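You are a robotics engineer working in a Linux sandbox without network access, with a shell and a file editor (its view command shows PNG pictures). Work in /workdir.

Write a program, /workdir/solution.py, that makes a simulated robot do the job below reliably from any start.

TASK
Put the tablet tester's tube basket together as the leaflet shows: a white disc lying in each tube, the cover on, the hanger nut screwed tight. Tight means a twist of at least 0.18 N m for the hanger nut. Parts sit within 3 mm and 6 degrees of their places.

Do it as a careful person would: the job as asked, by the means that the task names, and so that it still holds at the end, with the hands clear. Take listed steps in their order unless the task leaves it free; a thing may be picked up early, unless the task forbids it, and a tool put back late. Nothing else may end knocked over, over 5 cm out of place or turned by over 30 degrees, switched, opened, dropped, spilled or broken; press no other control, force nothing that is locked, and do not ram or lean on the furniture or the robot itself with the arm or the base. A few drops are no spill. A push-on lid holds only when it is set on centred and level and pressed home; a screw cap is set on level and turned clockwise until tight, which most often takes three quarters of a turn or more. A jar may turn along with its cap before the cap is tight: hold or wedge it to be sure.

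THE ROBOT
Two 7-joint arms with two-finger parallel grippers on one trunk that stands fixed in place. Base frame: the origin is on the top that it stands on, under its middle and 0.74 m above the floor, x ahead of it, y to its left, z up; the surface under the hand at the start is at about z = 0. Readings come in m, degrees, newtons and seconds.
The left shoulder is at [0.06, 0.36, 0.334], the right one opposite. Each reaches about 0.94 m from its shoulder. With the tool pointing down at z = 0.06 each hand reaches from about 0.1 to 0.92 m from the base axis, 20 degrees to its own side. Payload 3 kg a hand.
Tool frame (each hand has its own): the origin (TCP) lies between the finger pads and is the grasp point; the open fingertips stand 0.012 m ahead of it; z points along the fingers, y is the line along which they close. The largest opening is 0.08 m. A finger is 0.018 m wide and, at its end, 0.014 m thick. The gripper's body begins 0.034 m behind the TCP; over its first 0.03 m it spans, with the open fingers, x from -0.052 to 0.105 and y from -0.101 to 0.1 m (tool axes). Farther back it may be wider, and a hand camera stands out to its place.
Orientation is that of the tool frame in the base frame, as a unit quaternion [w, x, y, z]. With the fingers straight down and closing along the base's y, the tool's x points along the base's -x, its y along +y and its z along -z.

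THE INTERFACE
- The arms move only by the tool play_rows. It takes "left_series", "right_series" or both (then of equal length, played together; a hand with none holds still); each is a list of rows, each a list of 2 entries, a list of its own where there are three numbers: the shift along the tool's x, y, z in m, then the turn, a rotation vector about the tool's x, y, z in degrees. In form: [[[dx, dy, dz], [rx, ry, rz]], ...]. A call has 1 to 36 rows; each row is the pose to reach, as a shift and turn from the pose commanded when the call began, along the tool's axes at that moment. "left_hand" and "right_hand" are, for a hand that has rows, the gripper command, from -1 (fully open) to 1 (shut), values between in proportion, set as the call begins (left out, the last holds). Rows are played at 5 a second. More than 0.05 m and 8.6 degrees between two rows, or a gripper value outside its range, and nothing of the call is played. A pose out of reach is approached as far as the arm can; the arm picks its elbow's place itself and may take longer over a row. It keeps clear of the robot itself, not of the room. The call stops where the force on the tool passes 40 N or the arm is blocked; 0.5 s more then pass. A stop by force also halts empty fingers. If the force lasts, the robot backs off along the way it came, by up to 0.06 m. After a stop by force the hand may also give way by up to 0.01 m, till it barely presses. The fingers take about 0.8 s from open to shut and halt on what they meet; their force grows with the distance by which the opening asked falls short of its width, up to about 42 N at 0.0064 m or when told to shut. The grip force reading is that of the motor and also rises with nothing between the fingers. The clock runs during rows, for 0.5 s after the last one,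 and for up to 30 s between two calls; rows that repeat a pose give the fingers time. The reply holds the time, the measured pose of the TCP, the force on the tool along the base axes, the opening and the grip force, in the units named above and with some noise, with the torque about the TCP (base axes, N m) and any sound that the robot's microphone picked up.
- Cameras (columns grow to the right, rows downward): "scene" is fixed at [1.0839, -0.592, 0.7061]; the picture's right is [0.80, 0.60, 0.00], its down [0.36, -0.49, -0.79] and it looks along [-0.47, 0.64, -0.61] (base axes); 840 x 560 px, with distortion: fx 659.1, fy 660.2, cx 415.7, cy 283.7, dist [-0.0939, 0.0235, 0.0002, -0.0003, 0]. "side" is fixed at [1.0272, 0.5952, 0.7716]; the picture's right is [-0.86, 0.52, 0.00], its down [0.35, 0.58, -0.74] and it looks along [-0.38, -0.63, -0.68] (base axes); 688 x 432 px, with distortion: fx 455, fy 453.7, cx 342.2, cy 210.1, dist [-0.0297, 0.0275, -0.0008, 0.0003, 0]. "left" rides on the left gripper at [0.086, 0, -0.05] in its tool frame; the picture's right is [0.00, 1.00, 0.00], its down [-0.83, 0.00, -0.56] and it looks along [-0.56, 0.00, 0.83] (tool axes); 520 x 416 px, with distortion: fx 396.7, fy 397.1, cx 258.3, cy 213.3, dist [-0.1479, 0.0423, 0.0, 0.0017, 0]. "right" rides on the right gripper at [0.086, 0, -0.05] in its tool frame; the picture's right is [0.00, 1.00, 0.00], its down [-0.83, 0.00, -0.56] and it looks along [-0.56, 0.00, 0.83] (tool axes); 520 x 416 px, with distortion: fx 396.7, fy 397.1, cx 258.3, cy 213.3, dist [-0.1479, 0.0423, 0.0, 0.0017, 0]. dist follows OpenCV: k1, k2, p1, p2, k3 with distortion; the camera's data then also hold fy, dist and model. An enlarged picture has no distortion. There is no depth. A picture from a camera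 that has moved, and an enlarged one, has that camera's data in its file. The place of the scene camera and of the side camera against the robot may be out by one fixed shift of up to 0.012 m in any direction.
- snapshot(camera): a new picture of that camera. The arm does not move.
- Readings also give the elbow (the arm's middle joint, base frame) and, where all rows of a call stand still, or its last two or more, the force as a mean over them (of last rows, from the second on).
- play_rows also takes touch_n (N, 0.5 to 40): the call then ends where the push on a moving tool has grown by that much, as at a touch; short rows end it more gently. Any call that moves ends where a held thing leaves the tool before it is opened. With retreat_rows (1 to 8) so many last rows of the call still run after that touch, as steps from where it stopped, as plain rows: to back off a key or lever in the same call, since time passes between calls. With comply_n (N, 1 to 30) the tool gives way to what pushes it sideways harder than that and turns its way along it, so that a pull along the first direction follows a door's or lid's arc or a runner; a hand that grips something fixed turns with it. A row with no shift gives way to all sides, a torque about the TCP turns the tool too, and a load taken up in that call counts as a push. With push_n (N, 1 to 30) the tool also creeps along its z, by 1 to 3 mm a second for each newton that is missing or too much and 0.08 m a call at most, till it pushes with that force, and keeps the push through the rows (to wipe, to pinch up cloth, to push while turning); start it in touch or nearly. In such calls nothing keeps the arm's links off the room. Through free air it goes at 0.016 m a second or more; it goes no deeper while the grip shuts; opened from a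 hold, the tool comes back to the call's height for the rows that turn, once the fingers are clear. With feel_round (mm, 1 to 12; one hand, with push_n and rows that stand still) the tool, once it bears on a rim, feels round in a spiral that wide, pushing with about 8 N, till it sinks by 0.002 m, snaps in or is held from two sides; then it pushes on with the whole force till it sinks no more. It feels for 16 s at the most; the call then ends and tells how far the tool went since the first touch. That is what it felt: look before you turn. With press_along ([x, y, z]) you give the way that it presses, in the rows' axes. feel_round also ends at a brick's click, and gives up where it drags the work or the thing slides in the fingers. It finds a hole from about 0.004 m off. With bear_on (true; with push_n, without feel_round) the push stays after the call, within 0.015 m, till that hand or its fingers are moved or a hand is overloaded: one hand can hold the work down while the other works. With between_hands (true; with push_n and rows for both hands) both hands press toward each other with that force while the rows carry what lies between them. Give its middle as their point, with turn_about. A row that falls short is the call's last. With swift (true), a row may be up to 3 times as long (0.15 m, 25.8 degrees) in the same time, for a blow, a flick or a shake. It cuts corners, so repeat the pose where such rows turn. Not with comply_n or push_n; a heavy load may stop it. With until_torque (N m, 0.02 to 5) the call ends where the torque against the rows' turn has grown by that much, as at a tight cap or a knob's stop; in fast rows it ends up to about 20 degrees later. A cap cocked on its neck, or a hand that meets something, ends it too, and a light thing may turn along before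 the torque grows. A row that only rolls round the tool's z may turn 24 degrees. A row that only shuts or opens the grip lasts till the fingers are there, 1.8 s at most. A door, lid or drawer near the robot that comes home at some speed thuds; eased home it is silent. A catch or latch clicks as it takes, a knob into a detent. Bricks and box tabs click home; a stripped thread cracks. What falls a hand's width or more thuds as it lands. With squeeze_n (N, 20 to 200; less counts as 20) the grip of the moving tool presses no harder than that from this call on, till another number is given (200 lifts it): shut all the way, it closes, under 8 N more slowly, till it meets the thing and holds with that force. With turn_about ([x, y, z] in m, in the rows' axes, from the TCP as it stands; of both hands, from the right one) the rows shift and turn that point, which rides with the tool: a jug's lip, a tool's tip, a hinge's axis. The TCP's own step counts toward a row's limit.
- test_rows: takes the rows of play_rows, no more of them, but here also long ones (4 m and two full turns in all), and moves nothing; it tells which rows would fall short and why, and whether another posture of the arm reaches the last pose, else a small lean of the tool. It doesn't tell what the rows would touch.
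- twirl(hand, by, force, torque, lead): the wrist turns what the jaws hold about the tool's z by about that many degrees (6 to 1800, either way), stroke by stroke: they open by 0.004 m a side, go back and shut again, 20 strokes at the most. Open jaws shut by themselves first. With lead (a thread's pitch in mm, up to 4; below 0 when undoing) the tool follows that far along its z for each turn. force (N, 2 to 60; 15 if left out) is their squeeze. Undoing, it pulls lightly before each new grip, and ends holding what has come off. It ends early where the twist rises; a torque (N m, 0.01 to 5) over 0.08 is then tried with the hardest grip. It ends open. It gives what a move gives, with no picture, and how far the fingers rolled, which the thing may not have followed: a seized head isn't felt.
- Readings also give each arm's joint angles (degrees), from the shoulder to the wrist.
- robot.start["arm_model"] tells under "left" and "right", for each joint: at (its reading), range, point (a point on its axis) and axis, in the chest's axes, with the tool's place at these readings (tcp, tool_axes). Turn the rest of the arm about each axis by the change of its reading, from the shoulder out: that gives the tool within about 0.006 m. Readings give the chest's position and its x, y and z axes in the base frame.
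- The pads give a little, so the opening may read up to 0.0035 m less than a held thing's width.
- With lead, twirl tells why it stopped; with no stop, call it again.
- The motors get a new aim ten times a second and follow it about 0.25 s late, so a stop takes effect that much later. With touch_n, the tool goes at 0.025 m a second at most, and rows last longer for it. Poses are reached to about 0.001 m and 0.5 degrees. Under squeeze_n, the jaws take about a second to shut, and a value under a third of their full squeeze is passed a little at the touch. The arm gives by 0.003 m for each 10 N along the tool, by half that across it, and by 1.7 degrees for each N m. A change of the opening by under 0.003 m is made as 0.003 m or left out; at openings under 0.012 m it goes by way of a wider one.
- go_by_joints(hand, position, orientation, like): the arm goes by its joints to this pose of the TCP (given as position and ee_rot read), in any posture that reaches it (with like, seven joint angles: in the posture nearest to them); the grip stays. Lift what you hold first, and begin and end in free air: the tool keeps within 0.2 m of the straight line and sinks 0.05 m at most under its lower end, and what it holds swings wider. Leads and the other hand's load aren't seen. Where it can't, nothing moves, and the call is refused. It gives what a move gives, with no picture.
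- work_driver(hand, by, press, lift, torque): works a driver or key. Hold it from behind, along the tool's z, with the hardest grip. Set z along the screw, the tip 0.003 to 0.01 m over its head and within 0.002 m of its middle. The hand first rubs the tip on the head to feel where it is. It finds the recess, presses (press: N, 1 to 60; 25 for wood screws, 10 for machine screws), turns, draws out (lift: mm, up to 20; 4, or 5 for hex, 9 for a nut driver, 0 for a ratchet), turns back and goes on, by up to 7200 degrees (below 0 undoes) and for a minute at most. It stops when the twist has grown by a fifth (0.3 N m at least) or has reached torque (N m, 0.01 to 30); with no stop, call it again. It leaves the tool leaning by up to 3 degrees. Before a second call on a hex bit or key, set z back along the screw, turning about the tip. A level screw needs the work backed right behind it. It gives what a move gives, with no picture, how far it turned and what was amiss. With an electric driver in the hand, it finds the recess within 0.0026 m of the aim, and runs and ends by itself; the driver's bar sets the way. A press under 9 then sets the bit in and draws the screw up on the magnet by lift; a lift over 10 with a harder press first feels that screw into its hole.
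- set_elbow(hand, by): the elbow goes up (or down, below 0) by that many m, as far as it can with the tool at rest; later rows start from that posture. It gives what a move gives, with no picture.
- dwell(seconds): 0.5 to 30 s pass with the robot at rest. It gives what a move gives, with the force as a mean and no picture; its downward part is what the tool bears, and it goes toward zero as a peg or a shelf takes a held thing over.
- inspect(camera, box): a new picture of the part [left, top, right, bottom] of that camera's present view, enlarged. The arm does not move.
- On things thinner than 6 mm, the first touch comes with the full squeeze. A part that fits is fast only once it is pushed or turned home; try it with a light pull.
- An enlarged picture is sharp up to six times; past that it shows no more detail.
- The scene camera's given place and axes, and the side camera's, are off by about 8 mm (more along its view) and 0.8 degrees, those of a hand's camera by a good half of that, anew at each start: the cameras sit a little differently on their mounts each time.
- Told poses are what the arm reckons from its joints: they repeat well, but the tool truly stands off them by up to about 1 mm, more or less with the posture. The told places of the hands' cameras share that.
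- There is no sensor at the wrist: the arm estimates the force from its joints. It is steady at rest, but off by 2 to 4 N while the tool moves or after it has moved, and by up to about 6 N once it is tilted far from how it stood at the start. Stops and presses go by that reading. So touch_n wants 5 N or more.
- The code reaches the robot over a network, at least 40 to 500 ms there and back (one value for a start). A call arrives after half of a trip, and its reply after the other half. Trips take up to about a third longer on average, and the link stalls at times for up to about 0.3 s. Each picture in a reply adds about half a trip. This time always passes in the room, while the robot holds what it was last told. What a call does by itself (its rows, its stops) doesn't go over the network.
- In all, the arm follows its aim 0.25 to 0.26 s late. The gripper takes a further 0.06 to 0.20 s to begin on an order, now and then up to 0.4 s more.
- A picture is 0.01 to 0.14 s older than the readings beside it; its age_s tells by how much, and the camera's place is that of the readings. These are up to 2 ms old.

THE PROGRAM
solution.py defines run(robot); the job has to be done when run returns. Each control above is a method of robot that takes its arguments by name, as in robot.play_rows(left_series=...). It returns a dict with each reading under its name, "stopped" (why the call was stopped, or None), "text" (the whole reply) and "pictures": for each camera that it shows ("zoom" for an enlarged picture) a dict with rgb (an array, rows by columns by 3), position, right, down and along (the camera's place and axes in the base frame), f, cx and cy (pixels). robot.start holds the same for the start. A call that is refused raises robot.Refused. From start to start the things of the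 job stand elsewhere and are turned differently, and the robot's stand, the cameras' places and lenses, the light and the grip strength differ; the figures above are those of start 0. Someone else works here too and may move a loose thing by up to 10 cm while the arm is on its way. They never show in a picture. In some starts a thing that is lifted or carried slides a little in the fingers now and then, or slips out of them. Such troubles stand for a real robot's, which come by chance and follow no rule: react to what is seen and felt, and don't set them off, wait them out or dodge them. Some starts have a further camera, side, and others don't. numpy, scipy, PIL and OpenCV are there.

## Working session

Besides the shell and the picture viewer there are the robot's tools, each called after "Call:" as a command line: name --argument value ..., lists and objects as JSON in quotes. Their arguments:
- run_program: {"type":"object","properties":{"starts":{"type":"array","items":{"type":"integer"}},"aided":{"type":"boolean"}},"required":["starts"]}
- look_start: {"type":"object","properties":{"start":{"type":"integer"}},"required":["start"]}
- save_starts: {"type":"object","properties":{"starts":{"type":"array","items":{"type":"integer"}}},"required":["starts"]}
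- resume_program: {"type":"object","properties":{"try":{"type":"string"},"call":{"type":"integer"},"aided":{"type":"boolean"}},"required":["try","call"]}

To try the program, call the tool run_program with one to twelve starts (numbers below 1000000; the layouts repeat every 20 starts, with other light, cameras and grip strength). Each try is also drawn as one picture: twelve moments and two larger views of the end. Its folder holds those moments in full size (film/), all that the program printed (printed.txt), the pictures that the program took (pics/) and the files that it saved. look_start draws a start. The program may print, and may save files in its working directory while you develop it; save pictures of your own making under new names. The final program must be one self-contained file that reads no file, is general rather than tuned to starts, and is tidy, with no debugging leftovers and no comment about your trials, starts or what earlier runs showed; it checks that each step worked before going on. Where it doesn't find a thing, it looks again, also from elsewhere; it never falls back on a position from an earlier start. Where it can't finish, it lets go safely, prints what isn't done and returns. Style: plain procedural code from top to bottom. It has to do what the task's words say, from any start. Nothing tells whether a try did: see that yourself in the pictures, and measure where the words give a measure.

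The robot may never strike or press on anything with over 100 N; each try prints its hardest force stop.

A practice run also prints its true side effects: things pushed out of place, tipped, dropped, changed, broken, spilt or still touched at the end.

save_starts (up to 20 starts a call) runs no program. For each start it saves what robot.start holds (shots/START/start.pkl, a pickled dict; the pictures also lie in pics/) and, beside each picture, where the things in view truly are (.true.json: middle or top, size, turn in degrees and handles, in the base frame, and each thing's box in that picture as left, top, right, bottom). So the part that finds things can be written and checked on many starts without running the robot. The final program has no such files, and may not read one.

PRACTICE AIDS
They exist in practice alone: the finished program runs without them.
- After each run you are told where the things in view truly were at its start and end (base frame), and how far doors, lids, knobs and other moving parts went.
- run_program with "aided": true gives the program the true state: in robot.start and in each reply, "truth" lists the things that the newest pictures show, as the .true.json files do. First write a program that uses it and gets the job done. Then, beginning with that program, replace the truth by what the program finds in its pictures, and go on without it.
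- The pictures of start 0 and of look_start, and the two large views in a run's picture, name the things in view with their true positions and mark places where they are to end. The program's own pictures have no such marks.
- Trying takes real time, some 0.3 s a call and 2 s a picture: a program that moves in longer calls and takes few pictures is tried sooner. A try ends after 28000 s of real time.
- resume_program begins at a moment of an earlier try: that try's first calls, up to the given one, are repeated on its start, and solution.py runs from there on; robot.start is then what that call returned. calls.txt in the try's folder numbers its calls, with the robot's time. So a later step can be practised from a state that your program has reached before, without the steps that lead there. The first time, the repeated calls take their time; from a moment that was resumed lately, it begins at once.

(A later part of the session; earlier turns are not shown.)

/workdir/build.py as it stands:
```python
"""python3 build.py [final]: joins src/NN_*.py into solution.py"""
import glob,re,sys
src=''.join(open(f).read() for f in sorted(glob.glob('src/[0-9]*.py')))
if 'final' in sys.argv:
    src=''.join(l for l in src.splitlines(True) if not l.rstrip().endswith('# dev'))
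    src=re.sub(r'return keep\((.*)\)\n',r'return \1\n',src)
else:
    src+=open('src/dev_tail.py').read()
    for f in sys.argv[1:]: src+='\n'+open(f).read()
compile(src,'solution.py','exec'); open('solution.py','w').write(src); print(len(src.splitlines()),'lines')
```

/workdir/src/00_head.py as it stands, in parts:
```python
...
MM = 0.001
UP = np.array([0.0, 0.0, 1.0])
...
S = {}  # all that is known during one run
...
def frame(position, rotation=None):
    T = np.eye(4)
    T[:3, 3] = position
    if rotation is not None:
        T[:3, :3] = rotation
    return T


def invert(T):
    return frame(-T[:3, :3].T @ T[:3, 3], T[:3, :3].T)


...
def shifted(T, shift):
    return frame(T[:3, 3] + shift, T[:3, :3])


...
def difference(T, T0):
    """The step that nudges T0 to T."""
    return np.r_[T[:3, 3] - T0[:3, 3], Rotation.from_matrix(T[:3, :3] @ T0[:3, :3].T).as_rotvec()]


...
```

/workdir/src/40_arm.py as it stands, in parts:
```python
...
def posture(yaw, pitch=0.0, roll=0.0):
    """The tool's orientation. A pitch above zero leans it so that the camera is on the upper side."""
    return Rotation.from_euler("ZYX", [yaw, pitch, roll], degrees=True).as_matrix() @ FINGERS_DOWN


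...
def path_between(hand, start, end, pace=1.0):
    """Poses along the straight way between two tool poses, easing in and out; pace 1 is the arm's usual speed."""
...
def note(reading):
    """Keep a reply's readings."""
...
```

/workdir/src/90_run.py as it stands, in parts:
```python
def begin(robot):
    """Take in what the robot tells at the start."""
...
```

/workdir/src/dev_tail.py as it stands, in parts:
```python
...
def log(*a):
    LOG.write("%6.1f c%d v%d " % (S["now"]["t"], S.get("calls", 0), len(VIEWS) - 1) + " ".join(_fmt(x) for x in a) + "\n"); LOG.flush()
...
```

```bash
cd /workdir && cat src/60_handle.py src/70_build.py
```

```text
# ---------------------------------------------------------------- taking parts up and standing them upright

# The width that the fingers close on, the height of the top of that stretch, and how far down it they reach.
GRIPS = {kind: np.array(sizes) * MM for kind, sizes in dict(
    spacer=(16.0, 36.0, 12.0), plate=(22.0, 20.0, 8.5), tube=(25.8, 77.5, 7.0), disc=(20.7, 9.5, 5.5),
    cover=(18.0, 14.5, 9.0), nut=(23.6, 14.0, 12.0)).items()}
RIGHTS_ITSELF = {"tube": 1.0, "spacer": 6.0, "disc": 38.0, "nut": 26.0}  # the tilt at which a part may be let go
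SQUEEZE = 25.0
LEAST_SUPPORT = {"nut": 0.35}


def other_end_up(kind, pose):
    return pose @ frame(MODELS[kind]["height"] * UP, turn([1, 0, 0], 180.0))


def level(pose, height):
    """The pose stood straight, with its foot at this height."""
    return frame(np.r_[pose[:2, 3], height], swing(pose[:3, 2], UP) @ pose[:3, :3])


def measure(hand, part):
    """Find a part's pose exactly, from two sides."""
    kind, model, middle = part["kind"], MODELS[part["kind"]], middle_of(part["kind"], part["pose"])
    views = views_round(hand, middle, carry(part["pose"], part_points(kind)), 2, but=part)
    poses = [part["pose"]]
    if kind == "plate":
        poses.append(part["pose"] @ frame([0, 0, 0], turn(UP, 60.0)))
    if kind in ("disc", "spacer", "nut"):
        poses += resting_poses(kind, middle)
    pose, support = best_fit(model, poses, views, 3.5 * MM, stiffness(5 * MM, 1.5 * MM, 8.0, 8.0), 0.45 * MM)
    if pose[2, 2] < 0 and kind in ("disc", "spacer", "tube"):
        pose = other_end_up(kind, pose)
    if tilt_of(pose) < 4.0 and abs(pose[2, 3] - ground(pose[:3, 3])) < 2.5 * MM:
        pose, support = fit(model, level(pose, ground(pose[:3, 3])), views, 1.0 * MM, stiffness(3 * MM, 0.6 * MM, 0.1, 3.0))
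    log("measure", hand, kind, support, pose[:3, 3] * 1e3, "tilt", tilt_of(pose), "moved", (middle_of(kind, pose) - middle) * 1e3, against(kind, pose))  # dev
    if support < LEAST_SUPPORT.get(kind, 0.45):
        raise Trouble(f"the {kind} is not where it was seen")
    part["pose"] = pose


def backed(tool, distance):
    return tool @ frame([0.0, 0.0, -distance])


def grip_room(hand, part, tool):
    """The opening with which the fingers can reach round a part here, and a score for the room left; or None."""
    cylinders = obstacles(but=part)
    for extra in (14 * MM, 8 * MM):
        opening = GRIPS[part["kind"]][0] + extra
        pads, rest = np.min([hand_room(backed(tool, back), opening, cylinders) for back in (0.0, 0.012, 0.03)], axis=0)
        if min(pads, rest) > 0:
            hover = backed(tool, 0.03)
            reached = arm_fits(hand, tool) and arm_fits(hand, hover) and arm_fits(hand, lifted(hand, hover, TRAVEL + 0.07))
            return (opening, (min(pads, 3 * MM) * 3 + min(rest, 12 * MM) + extra / 2) / MM) if reached else None
    return None


def effort_to(hand, tool):
    """A small cost for turning the wrist far, or towards the end of its range."""
    yaw = angles_of(hand, tool)[0]
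    middle = azimuth(hand, tool[:3, 3]) - 45.0 * SIDE[hand]
    return abs(yaw - angles_of(hand, S["tool"][hand])[0]) / 60 + (abs(yaw - middle) / 70) ** 2


def grip_from_above(hand, part):
    """The best grip along the part's axis, which serves to put it in its place: (tool pose, opening) or None."""
    _, top, depth = GRIPS[part["kind"]]
    pose, options = part["pose"], []
    if tilt_of(pose) > 20.0:
        return None
    for yaw in range(-180, 180, 15):
        tool = frame(carry(pose, (top - depth + TIP) * UP), swing(UP, pose[:3, 2]) @ posture(yaw))
        room = grip_room(hand, part, tool)
        if room:
            options.append((effort_to(hand, tool) - room[1], tool, room[0]))
    return min(options, key=lambda option: option[0])[1:] if options else None


def set_down_pose(kind, in_hand, place, yaw, pitch, gap=0.0):
    """The tool pose at which a held part is over the place, with its lowest point so far above the mat."""
    turned = frame([0, 0, 0], posture(yaw, pitch)) @ in_hand
    lowest = carry(turned, part_points(kind))[:, 2].min()
    return frame(np.r_[place[:2] - middle_of(kind, turned)[:2], MAT_TOP + gap - lowest], posture(yaw, pitch))


def righting(kind, in_hand):
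    """The pitch and the gap at which a part held from the side is best let go, and a cost for that; or None."""
    upright = -np.degrees(np.arctan2(-in_hand[0, 2], -in_hand[2, 2]))
    points, gaps = hand_points(GRIPS[kind][0] + 10 * MM)
    options = []
    for tilt in np.arange(0.0, RIGHTS_ITSELF[kind] + 0.1, 2.0):
        pitch = upright - np.sign(upright) * tilt
        heights = carry(set_down_pose(kind, in_hand, np.zeros(3), 0.0, pitch), points)[:, 2]
        gap = max(0.0, (MAT_TOP + gaps + 0.3 * MM - heights).max())
        if abs(pitch) < 66.0 and gap < (3 * MM if kind == "disc" else 0.5 * MM):
            options.append((tilt / RIGHTS_ITSELF[kind] * 10 + 2 * gap / MM + max(0.0, abs(pitch) - 45) / 4, pitch, gap))
    return min(options) if options else None


def grips_from_the_side(hand, part):
    """Grips across a part that lies or leans, best first: (tool pose, opening, pose in hand, righting or None)."""
    kind, options = part["kind"], []
    poses = [part["pose"]] + ([] if kind == "nut" else [other_end_up(kind, part["pose"])])
    heights = {"tube": (0.066, 0.058), "spacer": (0.028,), "disc": (4.75 * MM,), "nut": (7 * MM,)}[kind]
    for pose in poses:
        for yaw in bearing(pose[:3, 2]) + np.array([0.0, 180.0]):
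            for pitch in (-24, -16, -8, 0, 10, 20, 30, 38, 45):
                for height in heights:
                    for across, along in ((0, 4), (0, 7), (-4, 5), (4, 5), (-5, 8), (5, 8), (0, 9.5)):
                        spot = carry(pose, height * UP) - posture(yaw, pitch) @ [across * MM, 0.0, along * MM]
                        tool = frame(spot, posture(yaw, pitch))
                        in_hand = invert(tool) @ pose
                        room = grip_room(hand, part, tool) if in_hand[2, 2] < 0.2 else None
                        if room:
                            way = righting(kind, in_hand)
                            cost = (way[0] if way else 100 + abs(pitch)) + abs(across) / 2 + along / 2 - room[1] / 2
                            options.append((cost + effort_to(hand, tool), (tool, room[0], in_hand, way)))
    return [grip for _, grip in sorted(options, key=lambda option: option[0])]


def free_places(hand, but):
    """Places on the mat with room all round, the handiest first."""
    pose, half = S["mat"]
    places = carry(pose, [[x, y, 0.0] for x in np.arange(0.04 - half[0], half[0] - 0.035, 0.025)
                          for y in np.arange(0.04 - half[1], half[1] - 0.035, 0.03)])
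    low = room_at(places + 5 * MM * UP, obstacles(but), floor=False)
    high = room_at(places + 0.06 * UP, obstacles(but), floor=False)
    cost = (np.linalg.norm(places[:, :2] - [0.56, 0.22 * SIDE[hand]], axis=1) - 3 * np.minimum(low, 0.05)
            - 2 * np.minimum(high, 0.11))
    return [places[k] for k in np.argsort(cost) if low[k] > 0.028]


def plan_set_down(hand, part, in_hand, pitch, gap, then=lambda part: True):
    """A tool pose at which to let go of a part on a free place, or None. The part as it would be there has to
    satisfy the test."""
    kind, cylinders = part["kind"], obstacles(but=part)
    for place in free_places(hand, part)[:40]:
        tools = [set_down_pose(kind, in_hand, place, yaw, pitch, gap) for yaw in range(-180, 180, 20)]
        for tool in sorted(tools, key=lambda tool: effort_to(hand, tool)):
            ways = (tool, backed(tool, 0.04), shifted(tool, 0.15 * UP))
            points = np.concatenate([carry(way, hand_points(GRIPS[kind][0] + 12 * MM)[0][::2]) for way in ways[:2]])
            if (room_at(points, cylinders, floor=False).min() > 12 * MM and all(arm_fits(hand, way) for way in ways)
                    and room_at(carry(tool @ in_hand, part_points(kind)), cylinders, floor=False).min() > 12 * MM
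                    and then(dict(part, pose=tool @ in_hand))):
                return tool
    return None


def check_grip(hand):
    held = S["held"][hand]
    if abs(opening_of(hand) - GRIPS[held["kind"]][0] + 1.0 * MM) > 3.0 * MM:
        raise Trouble(f"the {held['kind']} is not in the fingers")


def take(hand, part, tool, opening):
    """Grip a part, after a last look from just above it, and lift it."""
    kind, pose = part["kind"], part["pose"]
    clear = TIP + 10 * MM - carry(invert(tool) @ pose, part_points(kind))[:, 2].min()
    back = float(np.clip(clear, 0.02, 0.045))
    travel(hand, backed(tool, back), **{hand + "_hand": 1.0 - opening / 0.04})
    view = look_at(hand, carry(pose, part_points(kind)))
    seen, support = fit(MODELS[kind], pose, [view], 2.5 * MM, stiffness(2 * MM, 0.3 * MM, 0.2, 1.0))
    shift = middle_of(kind, seen) - middle_of(kind, pose)
    log("take", hand, kind, support, "shift", shift * 1e3, "angles", angles_of(hand, tool), "open", opening * 1e3)  # dev
    if support < LEAST_SUPPORT.get(kind, 0.4) or norm(shift) > 4 * MM:
        raise Trouble(f"the {kind} is no longer where it was")
    tool = shifted(tool, shift)
    settle(hand, backed(tool, back))
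    move(hand, tool, pace=0.4, touch_n=8.0)
    settle(hand, tool)
    set_fingers(hand, 0.0, squeeze_n=SQUEEZE)
    in_hand = invert(S["tool"][hand]) @ seen
    in_hand[1, 3] -= middle_of(kind, in_hand)[1]
    S["parts"] = [other for other in S["parts"] if other is not part]
    S["held"][hand] = dict(kind=kind, origin=(seen, S["tool"][hand]), **{"in hand": in_hand})
    log("gripped", opening_of(hand) * 1e3, S["now"][hand + "_finger_force"], "in hand", in_hand[:3, 3] * 1e3, in_hand[:3, 2])  # dev
    check_grip(hand)
    move(hand, shifted(S["tool"][hand], 0.03 * UP), pace=0.4)
    check_grip(hand)


def see_held(hand, view):
    """Find how the part now sits in the fingers."""
    check_grip(hand)
    held, tool = S["held"][hand], view["tool"]
    kind, expected = held["kind"], tool @ held["in hand"]
    axes = np.kron(np.eye(2), tool[:3, :3])
    spread = np.r_[1.0 * MM, 0.3 * MM, 1.0 * MM, np.radians([0.3, 1.5, 1.0])]
    pose, support = fit(MODELS[kind], expected, [view], 2.0 * MM, axes @ np.diag(spread ** -2) @ axes.T)
    log("held", kind, support, "change", (axes.T @ difference(pose, expected)) * [1e3, 1e3, 1e3, 57.3, 57.3, 57.3])  # dev
    if support < LEAST_SUPPORT.get(kind, 0.4):
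        raise Trouble(f"the {kind} has slid in the fingers")
    held["in hand"] = invert(tool) @ pose


def held_points(hand):
    held = S["held"][hand]
    return carry(S["tool"][hand] @ held["in hand"], part_points(held["kind"]))


def let_go(hand, extra=10 * MM):
    """Open the fingers and draw them back."""
    set_fingers(hand, opening_of(hand) + extra)
    S["held"][hand] = None
    move(hand, backed(S["tool"][hand], 0.035), pace=0.4)


def set_down(hand, tool, gap):
    """Put the held part on the mat at this tool pose. Gives the pose in which it was let go."""
    held = S["held"][hand]
    place, (yaw, pitch, _) = middle_of(held["kind"], tool @ held["in hand"]), angles_of(hand, tool)
    travel(hand, shifted(tool, 0.02 * UP))
    see_held(hand, look_at(hand, held_points(hand)))
    tool = set_down_pose(held["kind"], held["in hand"], place, yaw, pitch, gap)
    play(hand, path_between(hand, S["tool"][hand], tool, 0.3) + [tool], touch_n=6.0)
    pose = S["tool"][hand] @ held["in hand"]
    let_go(hand)
    return pose


def stand_up(hand, part):
    """Stand a lying or leaning part on a free place of the mat; or, where the hand can't get at it the right way for
    that, lay it down where it can."""
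    kind = part["kind"]
    grips = grips_from_the_side(hand, part) if kind in RIGHTS_ITSELF else []
    for tool, opening, in_hand, way in [grip for grip in grips if grip[3]][:4] + [grip for grip in grips if not grip[3]][:2]:
        if way:
            pitch, gap, then = way[1], way[2], lambda there: True
        else:
            pitch, gap = angles_of(hand, tool)[1], 0.0
            then = lambda there: any(grip[3] for grip in grips_from_the_side(hand, there))
        S["parts"] = [other for other in S["parts"] if other is not part]
        down = plan_set_down(hand, part, in_hand, pitch, gap, then)
        S["parts"].append(part)
        if down is not None:
            log("stand up", hand, kind, len(grips), "way", way, "in hand", in_hand[:3, 3] * 1e3, "down", down[:3, 3] * 1e3, angles_of(hand, down))  # dev
            take(hand, part, tool, opening)
            pose = set_down(hand, down, gap)
            part["pose"] = resting(kind, middle_of(kind, pose)) if way else pose
            S["parts"].append(part)
            return True
    return False


def fetch(part):
    """Get a part into a hand, gripped along its axis. Gives the hand."""
    for _ in range(4):
        near = "left" if part["pose"][1, 3] > 0 else "right"
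        measure(near, part)
        for hand in (near, HANDS[near == "left"]):
            grip = grip_from_above(hand, part)
            if grip:
                take(hand, part, *grip)
                return hand
            if tilt_of(part["pose"]) > 20.0 and stand_up(hand, part):
                break
        else:
            part["hemmed in"] = True
            raise Trouble(f"no hand can get at the {part['kind']}")
    raise Trouble(f"the {part['kind']} does not stay upright")


# ---------------------------------------------------------------- putting the basket together

STEPS = ([("spacer", 0), ("plate", 0)] + [(kind, k) for kind in ("tube", "disc") for k in range(6)]
         + [("cover", 0), ("nut", 0)])
SEAT_HEIGHTS = {"spacer": 13.0, "plate": 49.0, "tube": 6.0, "disc": 6.0, "cover": 83.5, "nut": 98.0}
# The heights of a part's foot over the base's at which its aim is checked on the way down.
CHECK_HEIGHTS = {"spacer": (128, 112), "plate": (128, 112), "tube": (128, 90, 60), "disc": (128, 88),
                 "cover": (128, 112), "nut": (128, 112)}


def seat_of(kind, number):
    """A part's place in the base's frame."""
    return frame(SEAT_HEIGHTS[kind] * MM * UP + (RING[number] if kind in ("tube", "disc") else 0.0))


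def basket_model():
    """The edges of the base with all that has been put on it, but for the parts that lie too deep to show well."""
    whole = dict(circles=[], pillars=[], solids=[])
    for kind, seat in [("base", np.eye(4))] + [(kind, seat_of(kind, number)) for kind, number in S["fitted"]]:
        x, y, z = seat[:3, 3]
        model = MODELS[kind]
        if kind not in ("disc", "spacer"):
            whole["circles"] += [(a + x, b + y, c + z, *rest) for a, b, c, *rest in model["circles"]]
            whole["pillars"] += [(a + x, b + y, c + z, d + z, r) for a, b, c, d, r in model["pillars"]]
            whole["solids"] += [(a + x, b + y, c + z, d + z, *rest) for a, b, c, d, *rest in model["solids"]]
        if kind == "spacer":
            whole["solids"] += solid(AXIS, 13.0, 49.0, 8.3)
        if kind == "cover":
            whole["solids"] += solid(AXIS, 83.0, 84.0, 44.3)
    return whole


def basket_points():
    kinds = [kind for kind, _ in S["fitted"]]
    circle = 47 * MM * heading(30.0 * np.arange(12))
    heights = (0.05, 0.085) if "tube" in kinds else (0.005, 0.055) if "plate" in kinds else (0.005, 0.015)
    return carry(S["basket"], np.r_[circle + heights[0] * UP, circle + heights[1] * UP, [0.11 * UP]])


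def screens_of(hand, view):
    """What the held part hides."""
    held = S["held"][hand]
    if held is None or held["kind"] == "tube":
        return []
    sizes = [(0.0, 0.0, foot - MM, top + MM, radius + 1.5 * MM, (), 0.0) for radius, foot, top in bulk_of(held["kind"])]
    return [(sizes, view["tool"] @ held["in hand"])]


def see_basket(views, screens=()):
    """Find the basket again; it stands loose on the mat."""
    start = level(S["basket"], S["basket"][2, 3])
    pose, support = fit(basket_model(), start, views, 2.5 * MM, stiffness(3 * MM, 0.5 * MM, 0.1, 2.0), screens)
    log("basket", support, "change", difference(pose, start) * [1e3, 1e3, 1e3, 57.3, 57.3, 57.3])  # dev
    if support < 0.35:
        raise Trouble("the basket is not where it was")
    S["basket"] = pose


def see_seat(kind, number, view, screens):
    """Where the part has to enter. The plate and the tubes have some play, so their own edges decide."""
    host = {"tube": ("plate", 0), "disc": ("tube", number)}.get(kind)
    if host is None:
        return S["basket"] @ seat_of(kind, number)
    start = S["basket"] @ seat_of(*host)
    model = MODELS[host[0]]
    if kind == "disc":
        model = dict(model, circles=model["circles"][:2], pillars=[])
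    pose, support = fit(model, start, [view], 0.9 * MM, stiffness(0.7 * MM, 0.1 * MM, 0.05, 1.0), screens)
    log("seat", support, "change", difference(pose, start) * [1e3, 1e3, 1e3, 57.3, 57.3, 57.3])  # dev
    return (pose if support > 0.3 else start) @ invert(seat_of(*host)) @ seat_of(kind, number)


def basket_cylinders():
    """What the fingers have to keep clear of inside the basket."""
    found = [(S["basket"], 5 * MM, 0.0, 107 * MM)] + [(S["basket"] @ frame(rod), 3 * MM, 0.0, 66 * MM) for rod in RODS]
    return found + [(S["basket"] @ seat_of(kind, number), *size) for kind, number in S["fitted"] for size in bulk_of(kind)]


def tool_over(seat, in_hand, spin, rise):
    """The tool pose that has the held part so far over its seat, with the tool turned by spin against the seat."""
    straight = swing(in_hand[:3, 2], -UP)
    rotation = seat[:3, :3] @ posture(spin) @ straight
    return frame(carry(seat, rise * UP) - rotation @ in_hand[:3, 3], rotation)


def spin_for_plate(in_hand, near):
    """The tool's turn against the seat, nearest to this one, at which the plate's small holes are over the rods."""
    return near - wrap(bearing((tool_over(np.eye(4), in_hand, near, 0.0) @ in_hand)[:3, 0]), 120.0)


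def lowest_rise(hand, seat, spin, cylinders):
    """How far over its seat the part is when the hand can go no lower, or None where it can't get near."""
    held = S["held"][hand]
    opening = GRIPS[held["kind"]][0] + 7 * MM
    least = {"spacer": 20.0, "disc": 70.0}.get(held["kind"], 0.0)
    for rise in (least + np.arange(0.0, 14.0, 0.5)) * MM:
        if min(hand_room(tool_over(seat, held["in hand"], spin, rise), opening, cylinders)) > 0:
            return rise
    return None


def plan_entry(hand, kind, number):
    """The turn of the tool that lets the part be taken lowest."""
    seat, in_hand = S["basket"] @ seat_of(kind, number), S["held"][hand]["in hand"]
    cylinders, options = basket_cylinders() + obstacles(basket=False), []
    spins = [spin_for_plate(in_hand, near) for near in (0, 120, 240)] if kind == "plate" else range(0, 360, 15)
    for spin in spins:
        tools = [tool_over(seat, in_hand, spin, (height - SEAT_HEIGHTS[kind]) * MM) for height in (140.0, 85.0)]
        rise = lowest_rise(hand, seat, spin, cylinders) if all(arm_fits(hand, tool) for tool in tools) else None
        if rise is not None:
            pads = hand_room(tool_over(seat, in_hand, spin, rise), GRIPS[kind][0] + 7 * MM, cylinders)[0]
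            options.append((rise / MM + effort_to(hand, tools[0]) - min(pads, 4 * MM) / MM, spin))
    if not options:
        raise Trouble(f"the {hand} hand can't get over the basket")
    return min(options)[1]


def aim(hand, kind, number):
    """Bring the held part down to just over its entry, steering by the camera. Gives its seat and the tool's turn."""
    held, spin = S["held"][hand], plan_entry(hand, kind, number)
    seat = S["basket"] @ seat_of(kind, number)
    rises = [(height - SEAT_HEIGHTS[kind]) * MM for height in CHECK_HEIGHTS[kind]]
    travel(hand, tool_over(seat, held["in hand"], spin, rises[0]))
    for stage, rise in enumerate(rises):
        if stage:
            move(hand, tool_over(seat, held["in hand"], spin, rise), pace=0.5, touch_n=8.0)
        for _ in range(3):
            view = look_at(hand, np.r_[basket_points(), held_points(hand)], 3 * MM)
            see_held(hand, view)
            see_basket([view], screens_of(hand, view))
            seat = see_seat(kind, number, view, screens_of(hand, view))
            spin = spin_for_plate(held["in hand"], spin) if kind == "plate" else spin
            tool = tool_over(seat, held["in hand"], spin, rise)
            miss = difference(view["tool"] @ held["in hand"], tool @ held["in hand"])
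            log("aim", kind, number, rise * 1e3, "miss", miss * [1e3, 1e3, 1e3, 57.3, 57.3, 57.3], "yaw", angles_of(hand, tool)[0])  # dev
            settle(hand, tool)
            if norm(miss[:2]) < 1.5 * MM and norm(miss[3:]) < np.radians(1.5):
                break
    return seat, spin


def put_in(hand, kind, number):
    """Lower the held part into its place, as far as the fingers can follow it, and let go."""
    seat, spin = aim(hand, kind, number)
    in_hand = S["held"][hand]["in hand"]
    rise = lowest_rise(hand, seat, spin, basket_cylinders())
    if rise is None:
        raise Trouble(f"the {kind} sits badly in the fingers")
    tool = tool_over(seat, in_hand, spin, rise + 0.3 * MM)
    stopped = play(hand, path_between(hand, S["tool"][hand], tool, 0.3) + [tool], touch_n=7.0)
    short = S["tool"][hand][2, 3] - tool[2, 3]
    log("put in", kind, number, "rise", rise * 1e3, "short", short * 1e3, stopped, S["now"][hand + "_ft_force"])  # dev
    if short > 2.5 * MM:
        raise Trouble(f"the {kind} catches on its way in")
    let_go(hand, 7 * MM)


def check_seat(hand, kind, number):
    """Look whether a part has gone all the way into its place."""
    seat = S["basket"] @ seat_of(kind, number)
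    move(hand, lifted(hand, S["tool"][hand], TRAVEL))
    view = look_at(hand, np.r_[basket_points(), carry(seat, part_points(kind))], 3 * MM)
    pose, support = fit(MODELS[kind], seat, [view], 2.0 * MM, stiffness(0.7 * MM, 3 * MM, 0.5, 1.0))
    log("check", kind, number, support, difference(pose, seat) * [1e3, 1e3, 1e3, 57.3, 57.3, 57.3], against(kind, seat))  # dev
```

```bash
cd /workdir && grep -v "^ *[0-9.]* c[0-9]* v[0-9]* found" runs/007_start25/log.txt | cut -c1-200 | tail -75; ls runs/007_start25
```

```text
  65.0 c37 v16 calibrate right [0.87 0.73] [578.75 -10.26 8.55] 7.58 [4.81 3.10 2.32 -0.72 0.17 -0.11]
  96.6 c49 v21 calibrate left [0.87 0.74] [579.71 -10.33 9.93] 7.66 [-0.62 1.31 6.60 -0.31 0.02 -0.83]
 106.6 c53 v23 measure left spacer 0.85 [656.86 9.69 9.75] tilt 0.00 moved [0.09 0.80 0.81] true-est [-0.87 -0.69 -0.75] true tilt 0
 111.0 c55 v24 take left spacer 0.53 shift [-0.44 0.46 0.04] angles [-150.00 -0.00 -0.00] open 30.00
 121.8 c63 v24 gripped 14.40 21.60 in hand [0.03 0.16 35.61] [-0.00 -0.01 -1.00]
 127.4 c66 v25 held spacer 0.80 change [0.20 0.06 -0.09 0.03 1.17 -0.01]
 127.4 c66 v25 basket 0.77 change [0.14 0.19 -0.04 -0.00 -0.00 -0.05]
 127.4 c66 v25 aim spacer 0 115.00 miss [0.03 0.67 1.16 0.93 -0.80 0.01] yaw -127.38
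 132.9 c71 v26 held spacer 0.93 change [0.42 0.03 -0.04 0.03 0.53 -0.01]
 132.9 c71 v26 basket 0.78 change [-0.05 -0.01 -0.03 -0.00 0.00 0.07]
 132.9 c71 v26 aim spacer 0 99.00 miss [0.02 -0.23 0.69 0.53 0.04 -0.08] yaw -127.31
 140.5 c75 v26 put in spacer 0 rise 29.50 short -0.24 None [-0.80 0.30 0.40]
 144.8 c79 v27 check spacer 0 0.83 [-0.17 -0.09 0.17 0.01 -0.04 0.00] true-est [-0.81 -0.86 -0.85] true tilt 0
 151.9 c83 v29 measure left plate 0.93 [684.52 176.12 10.21] tilt 0.02 moved [0.25 0.81 -0.57] true-est [-0.53 -1.12 -1.21] true tilt 0
 157.7 c85 v30 take left plate 0.92 shift [0.10 0.16 -0.09] angles [-105.00 -0.01 -0.01] open 36.00
 168.4 c93 v30 gripped 20.20 21.80 in hand [-0.04 -0.00 23.19] [-0.00 0.00 -1.00]
 174.3 c96 v31 held plate 0.88 change [-0.54 0.09 0.10 -0.02 -0.19 -0.03]
 174.3 c96 v31 basket 0.83 change [-0.13 0.09 -0.03 -0.00 0.00 0.10]
 174.3 c96 v31 aim plate 0 79.00 miss [0.95 -0.94 0.15 -0.39 0.18 0.33] yaw -115.80
 179.8 c101 v32 held plate 0.88 change [-0.04 0.03 -0.01 -0.01 -0.09 -0.13]
 179.8 c101 v32 basket 0.85 change [0.01 -0.01 -0.10 0.00 0.01 -0.04]
 179.8 c101 v32 aim plate 0 63.00 miss [-0.30 1.24 0.61 0.20 0.31 -0.01] yaw -115.98
 186.9 c105 v32 put in plate 0 rise 6.00 short 0.20 None [0.00 0.80 -0.60]
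 191.2 c109 v33 check plate 0 0.86 [0.20 0.10 0.26 -0.18 0.03 -0.29] true-est [-0.69 -0.94 -0.72] true tilt 0
 205.0 c114 v35 measure right tube 0.92 [461.96 -319.28 8.38] tilt 0.04 moved [0.28 0.09 -0.59] true-est [0.04 -0.70 0.87] true tilt 0
 207.4 c116 v36 take right tube 0.93 shift [0.41 -0.04 -0.05] angles [60.00 -0.03 0.02] open 39.80
 217.7 c124 v36 gripped 24.80 21.70 in hand [-0.32 0.03 82.17] [0.00 -0.00 -1.00]
 224.9 c127 v37 held tube 0.79 change [0.31 0.51 -0.37 0.04 -0.10 0.00]
 224.9 c127 v37 basket 0.47 change [-0.60 -1.14 -0.43 -0.03 0.02 -0.40]
 224.9 c127 v37 seat 0.61 change [0.08 0.02 -0.01 -0.00 0.00 -0.05]
 224.9 c127 v37 aim tube 0 122.00 miss [0.50 1.58 1.32 0.04 -0.47 0.63] yaw 52.29
 228.7 c131 v38 held tube 0.82 change [0.13 0.08 -0.32 -0.06 -0.15 -0.00]
 228.7 c131 v38 basket 0.52 change [0.09 0.30 -0.36 -0.02 0.01 -0.02]
 228.7 c131 v38 seat 0.64 change [0.07 0.02 -0.01 -0.00 0.00 -0.02]
 228.7 c131 v38 aim tube 0 122.00 miss [-0.05 -0.58 0.20 0.31 -0.02 -0.21] yaw 52.30
 235.0 c136 v39 held tube 0.81 change [0.04 0.01 -0.12 -0.03 -0.06 -0.00]
 235.0 c136 v39 basket 0.57 change [0.15 0.29 -0.22 -0.00 0.01 -0.01]
 235.0 c136 v39 seat 0.73 change [0.03 0.01 -0.01 0.00 0.00 -0.01]
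 235.0 c136 v39 aim tube 0 84.00 miss [0.20 -0.27 0.31 0.39 -0.07 0.32] yaw 52.29
 241.0 c141 v40 held tube 0.85 change [0.10 0.00 0.05 -0.02 0.07 -0.00]
 241.0 c141 v40 basket 0.62 change [0.03 -0.14 -0.12 -0.00 0.00 0.06]
 241.0 c141 v40 seat 0.74 change [0.05 0.02 0.00 0.00 -0.00 0.00]
 241.0 c141 v40 aim tube 0 54.00 miss [0.42 -0.87 -0.58 -0.44 0.14 -0.22] yaw 52.37
 248.1 c145 v40 put in tube 0 rise 0.00 short 0.10 None [0.40 -1.40 1.30]
 252.2 c149 v41 check tube 0 0.74 [-0.24 0.28 -0.50 -0.01 -0.04 0.00] true-est [-0.11 -0.22 0.66] true tilt 0
 259.0 c153 v43 measure right tube 0.95 [563.97 -105.27 8.09] tilt 0.05 moved [0.75 0.37 -0.61] true-est [0.00 -0.72 1.16] true tilt 0
 261.9 c155 v44 take right tube 0.94 shift [0.27 0.12 0.25] angles [120.00 -0.04 0.03] open 39.80
 272.5 c163 v44 gripped 24.80 21.40 in hand [-0.56 0.07 82.86] [0.01 -0.00 -1.00]
 278.0 c166 v45 held tube 0.62 change [-0.25 0.25 0.05 0.21 -0.06 0.02]
 278.0 c166 v45 basket 0.50 change [0.28 0.41 -0.11 0.01 0.00 0.33]
 278.0 c166 v45 seat 0.64 change [0.07 0.06 0.01 0.00 0.00 0.14]
 278.0 c166 v45 aim tube 1 122.00 miss [0.83 0.59 -0.57 0.21 -0.08 -0.47] yaw 112.83
 284.4 c171 v46 held tube 0.61 change [-0.05 0.07 0.01 -0.04 -0.01 -0.00]
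 284.4 c171 v46 basket 0.56 change [-0.22 0.19 0.12 0.02 0.00 -0.23]
 284.4 c171 v46 seat 0.69 change [0.14 0.10 0.02 0.00 0.00 0.29]
 284.4 c171 v46 aim tube 1 84.00 miss [1.19 0.19 0.50 -0.16 -0.03 0.14] yaw 112.75
 290.4 c176 v47 held tube 0.53 change [-0.07 0.03 0.01 -0.06 -0.03 -0.01]
 290.4 c176 v47 basket 0.56 change [0.15 -0.06 -0.13 0.02 0.01 0.25]
 290.4 c176 v47 seat 0.72 change [0.08 0.07 0.02 0.00 0.00 0.07]
 290.4 c176 v47 aim tube 1 54.00 miss [-0.17 1.44 0.56 0.13 0.45 0.14] yaw 112.79
 294.3 c180 v47    reply play_rows stopped in row 7 (right hand): the force on the tool changed by as much as was asked; the commanded pose now lies on the row's line, as far along as the tool got
 297.5 c180 v47 stopped right stopped in row 7 (right hand): the force on the tool changed by as much as was asked; the commanded pose now lies on the row's line, as far along as the tool got [-0.90 -
 297.5 c180 v47 put in tube 1 rise 0.00 short 4.87 stopped in row 7 (right hand): the force on the tool changed by as much as was asked; the commanded pose now lies on the row's line, as far along as 
 297.5 c180 v47 Traceback (most recent call last):
  File "solution.py", line 1561, in run
    try: _run(_Counting(robot))
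         ~~~~^^^^^^^^^^^^^^^^^^
  File "solution.py", line 1507, in run
    put_in(hand, kind, number)
    ~~~~~~^^^^^^^^^^^^^^^^^^^^
  File "solution.py", line 1450, in put_in
    raise Trouble(f"the {kind} catches on its way in")
<run_path>.Trouble: the tube catches on its way in

 297.5 c180 v47 cpu 10.01
calls.txt
data.pkl
film
film.png
log.txt
pics
printed.txt
solution.py
```

```bash
cd /workdir && cat > src/p4.py <<'EOF'
def _run(robot):
    begin(robot)
    hand = "right"
    cmd = [S["tool"][hand].copy()]
    def go(target, pace=0.5, extra=1, tag="", **o):
        poses = path_between(hand, cmd[0], target, pace) + [target] * extra
        steps = [invert(cmd[0]) @ p for p in poses]
        rows = [[s[:3, 3].tolist(), Rotation.from_matrix(s[:3, :3]).as_rotvec(degrees=True).tolist()] for s in steps]
        t0 = S["now"]["t"]
        note(robot.play_rows(right_series=rows, **o))
        d = difference(target, cmd[0]); cmd[0] = target
        e = difference(S["tool"][hand], target)
        log(tag, "step", d[:3] * 1e3, "err", e * [1e3, 1e3, 1e3, 57.3, 57.3, 57.3], "dt", S["now"]["t"] - t0, "F", S["now"]["right_ft_force"])
    base = frame([0.58, -0.03, 0.25], posture(112.0))
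    mid = frame([0.58, -0.2, 0.3], posture(56.0))
    go(mid, 1.0); go(base, 1.0)
    go(base, tag="stay"); go(base, tag="stay", extra=8)
    for dz in (-0.038, -0.03, -0.03):
        go(shifted(cmd[0], dz * UP), tag="down", touch_n=8.0)
        go(cmd[0], tag="stay")
    for step in ([0.3, 0, 0], [0.3, 0, 0], [-0.3, 0, 0], [-0.3, 0, 0], [0, 0.5, 0], [0, 0.5, 0], [0, -0.5, 0], [0, -0.5, 0], [0, 1.5, 0], [0, -1.5, 0], [0, 0, 1], [0, 0, -1], [0,0,-1], [0,0,-3], [0,0,-3]):
        go(shifted(cmd[0], np.array(step) * MM), tag="small")
    go(shifted(cmd[0], 0.06 * UP), tag="up")
    for k in range(4):
        go(shifted(cmd[0], -0.015 * UP), tag="down")
    go(shifted(cmd[0], 0.06 * UP), tag="up")
    go(shifted(cmd[0], -0.06 * UP), 0.3, tag="down touch", touch_n=8.0)
    go(frame([0.45, -0.3, 0.2], posture(0.0)), 1.0)
    for dz in (-0.038, -0.03, -0.03):
        go(shifted(cmd[0], dz * UP), tag="down", touch_n=8.0)
    go(shifted(cmd[0], 0.1 * UP), tag="up")
    print("ok")
EOF
python3 build.py src/p4.py
```

```text
1599 lines
```

Call:
run_program --starts '[25]' --aided true

```text
start 25: the program ran to its end; ended at 63 s after 37 calls; force stops 0; side effects: none; picture: runs/008_start25/film.png
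truly, at the start (base frame, m): basket base middle [0.579, -0.011, 0.063], turned 7.0 degrees; basket spacer middle [0.656, 0.009, 0.027], turned -165.0 degrees; basket guide plate middle [0.684, 0.175, 0.019], turned 138.0 degrees; basket tube middle [0.703, -0.26, 0.048], turned 16.0 degrees; basket disc middle [0.598, 0.356, 0.014], turned -89.0 degrees; basket tube middle [0.664, -0.116, 0.048], turned 90.0 degrees; basket disc middle [0.646, 0.08, 0.014], turned -53.0 degrees; basket tube middle [0.461, -0.031, 0.048], turned -18.0 degrees; basket disc middle [0.72, 0.3, 0.014], turned 145.0 degrees; basket tube middle [0.462, -0.32, 0.048], turned 98.0 degrees; basket disc middle [0.63, 0.27, 0.014], turned -86.0 degrees; basket tube middle [0.564, -0.106, 0.048], turned -62.0 degrees; basket disc middle [0.503, 0.082, 0.014], turned 101.0 degrees; basket tube middle [0.704, 0.043, 0.048], turned -136.0 degrees; basket disc middle [0.488, 0.38, 0.014], turned -146.0 degrees; basket cover middle [0.464, 0.267, 0.016], turned 67.0 degrees
truly, at the end (base frame, m): basket base middle [0.579, -0.011, 0.063], turned 7.0 degrees; basket spacer middle [0.656, 0.009, 0.027], turned -165.0 degrees; basket guide plate middle [0.684, 0.175, 0.019], turned 138.0 degrees; basket tube middle [0.703, -0.26, 0.048], turned 16.0 degrees; basket disc middle [0.598, 0.356, 0.014], turned -89.0 degrees; basket tube middle [0.664, -0.116, 0.048], turned 90.0 degrees; basket disc middle [0.646, 0.08, 0.014], turned -53.0 degrees; basket tube middle [0.461, -0.031, 0.048], turned -18.0 degrees; basket disc middle [0.72, 0.3, 0.014], turned 145.0 degrees; basket tube middle [0.462, -0.32, 0.048], turned 98.0 degrees; basket disc middle [0.63, 0.27, 0.014], turned -86.0 degrees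; basket tube middle [0.564, -0.106, 0.048], turned -62.0 degrees; basket disc middle [0.503, 0.082, 0.014], turned 101.0 degrees; basket tube middle [0.704, 0.043, 0.048], turned -136.0 degrees; basket disc middle [0.488, 0.38, 0.014], turned -146.0 degrees; basket cover middle [0.464, 0.267, 0.016], turned 67.0 degrees
ok
```

```bash
cd /workdir && cut -c14-200 runs/008_start25/log.txt
```

```text
  step [-52.50 78.40 4.70] err [0.10 -0.10 0.00 -0.05 -0.16 -0.31] dt 2.90 F [0.30 -2.30 0.80]
  step [0.00 170.00 -50.00] err [-0.50 -0.40 0.10 0.10 -0.06 0.02] dt 2.90 F [0.10 -2.40 0.20]
 stay step [0.00 0.00 0.00] err [-0.50 -0.60 0.20 0.10 -0.06 0.02] dt 1.20 F [0.10 -2.60 0.30]
 stay step [0.00 0.00 0.00] err [-0.50 -0.50 0.20 0.10 -0.06 0.02] dt 2.50 F [0.10 -2.50 0.20]
 down step [0.00 0.00 -38.00] err [-0.30 -0.40 0.00 0.10 -0.06 0.02] dt 2.40 F [0.10 -1.80 1.30]
 stay step [0.00 0.00 0.00] err [-0.20 -0.50 0.20 0.10 -0.06 0.02] dt 1.20 F [0.20 -1.80 1.30]
 down step [0.00 0.00 -30.00] err [0.30 -0.20 0.10 0.10 -0.06 0.02] dt 2.10 F [-0.40 -2.30 0.70]
 stay step [0.00 0.00 0.00] err [0.30 -0.20 0.20 0.10 -0.06 0.02] dt 1.20 F [-0.70 -2.30 0.60]
 down step [0.00 0.00 -30.00] err [-0.20 -0.50 0.20 0.19 -0.13 0.02] dt 2.10 F [-0.10 -2.10 0.10]
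1 stay step [0.00 0.00 0.00] err [-0.20 -0.50 0.10 0.10 -0.06 0.02] dt 1.20 F [0.00 -1.70 0.20]
1 small step [0.30 0.00 0.00] err [-0.50 -0.50 0.10 0.10 -0.06 0.02] dt 1.30 F [0.00 -1.80 0.40]
1 small step [0.30 0.00 0.00] err [-0.80 -0.50 0.10 0.10 -0.06 0.02] dt 1.10 F [-0.10 -2.00 0.30]
1 small step [-0.30 0.00 0.00] err [-0.50 -0.50 0.10 0.10 -0.06 0.02] dt 1.20 F [-0.20 -1.80 0.40]
1 small step [-0.30 0.00 0.00] err [-0.20 -0.50 0.10 0.10 -0.06 0.02] dt 1.10 F [0.00 -1.90 0.30]
1 small step [0.00 0.50 0.00] err [0.50 -0.10 0.30 0.10 -0.06 0.02] dt 1.20 F [-0.10 -2.20 -0.20]
1 small step [0.00 0.50 0.00] err [-0.40 -0.30 0.20 0.10 -0.06 0.02] dt 1.10 F [0.20 -1.90 -0.30]
1 small step [0.00 -0.50 0.00] err [-0.40 0.20 0.20 0.10 -0.06 0.02] dt 1.10 F [0.20 -2.00 -0.40]
1 small step [0.00 -0.50 0.00] err [-0.10 -0.70 0.30 0.10 -0.06 0.02] dt 1.20 F [-0.20 -1.30 -0.50]
1 small step [0.00 1.50 0.00] err [-0.30 -0.60 0.10 0.10 -0.06 0.02] dt 1.10 F [0.00 -1.80 -0.90]
1 small step [0.00 -1.50 0.00] err [0.10 -0.80 0.00 0.10 -0.06 0.02] dt 1.10 F [-0.20 -1.00 -0.80]
1 small step [0.00 0.00 1.00] err [-0.10 -0.60 0.20 0.10 -0.06 0.02] dt 1.40 F [0.10 -1.10 -1.00]
1 small step [0.00 0.00 -1.00] err [0.00 -0.60 0.00 0.10 -0.06 0.02] dt 1.10 F [0.00 -0.90 -1.00]
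1 small step [0.00 0.00 -1.00] err [0.10 -0.70 -0.10 0.10 -0.06 0.02] dt 1.20 F [0.20 -0.80 -0.30]
1 small step [0.00 0.00 -3.00] err [0.00 -0.50 -0.20 0.10 -0.06 0.02] dt 1.10 F [0.70 -0.80 0.40]
1 small step [0.00 0.00 -3.00] err [0.20 -0.60 -0.30 0.10 -0.06 0.02] dt 1.20 F [0.90 -0.10 0.80]
1 up step [0.00 0.00 60.00] err [0.40 -0.50 0.40 0.10 -0.06 0.02] dt 1.80 F [-0.30 -1.50 -1.00]
1 down step [0.00 0.00 -15.00] err [0.50 -0.20 -0.10 0.10 -0.06 0.02] dt 1.30 F [-0.70 -2.00 0.30]
1 down step [0.00 0.00 -15.00] err [-0.60 -0.30 0.10 0.10 -0.06 0.02] dt 1.10 F [0.70 -2.10 0.70]
1 down step [0.00 0.00 -15.00] err [-0.10 -0.10 0.40 0.10 -0.06 0.02] dt 1.10 F [0.10 -2.30 0.60]
1 down step [0.00 0.00 -15.00] err [0.10 -0.20 0.40 0.10 -0.06 0.02] dt 1.10 F [0.50 -2.10 0.70]
1 up step [0.00 0.00 60.00] err [0.10 -0.30 -0.10 0.10 -0.06 0.02] dt 1.80 F [1.50 -0.90 -0.40]
1 down touch step [0.00 0.00 -60.00] err [0.20 -0.70 0.40 0.10 -0.06 0.02] dt 3.30 F [0.20 -2.60 -0.40]
1  step [-130.00 -270.00 55.00] err [-0.20 -0.10 0.00 0.11 -0.23 0.11] dt 4.80 F [0.60 -0.80 0.00]
1 down step [0.00 0.00 -38.00] err [0.20 0.00 0.00 0.11 -0.11 0.23] dt 2.50 F [-0.10 -1.70 1.10]
1 down step [0.00 0.00 -30.00] err [0.10 -0.10 0.50 0.11 -0.11 0.23] dt 2.20 F [2.30 -1.60 0.60]
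1 down step [0.00 0.00 -30.00] err [0.30 0.00 -0.10 0.11 -0.11 0.23] dt 2.10 F [-0.10 -2.20 1.40]
1 up step [0.00 0.00 100.00] err [-0.50 -0.20 0.10 0.11 -0.11 0.23] dt 2.40 F [-0.90 -2.50 -1.00]
1 cpu 0.07
```

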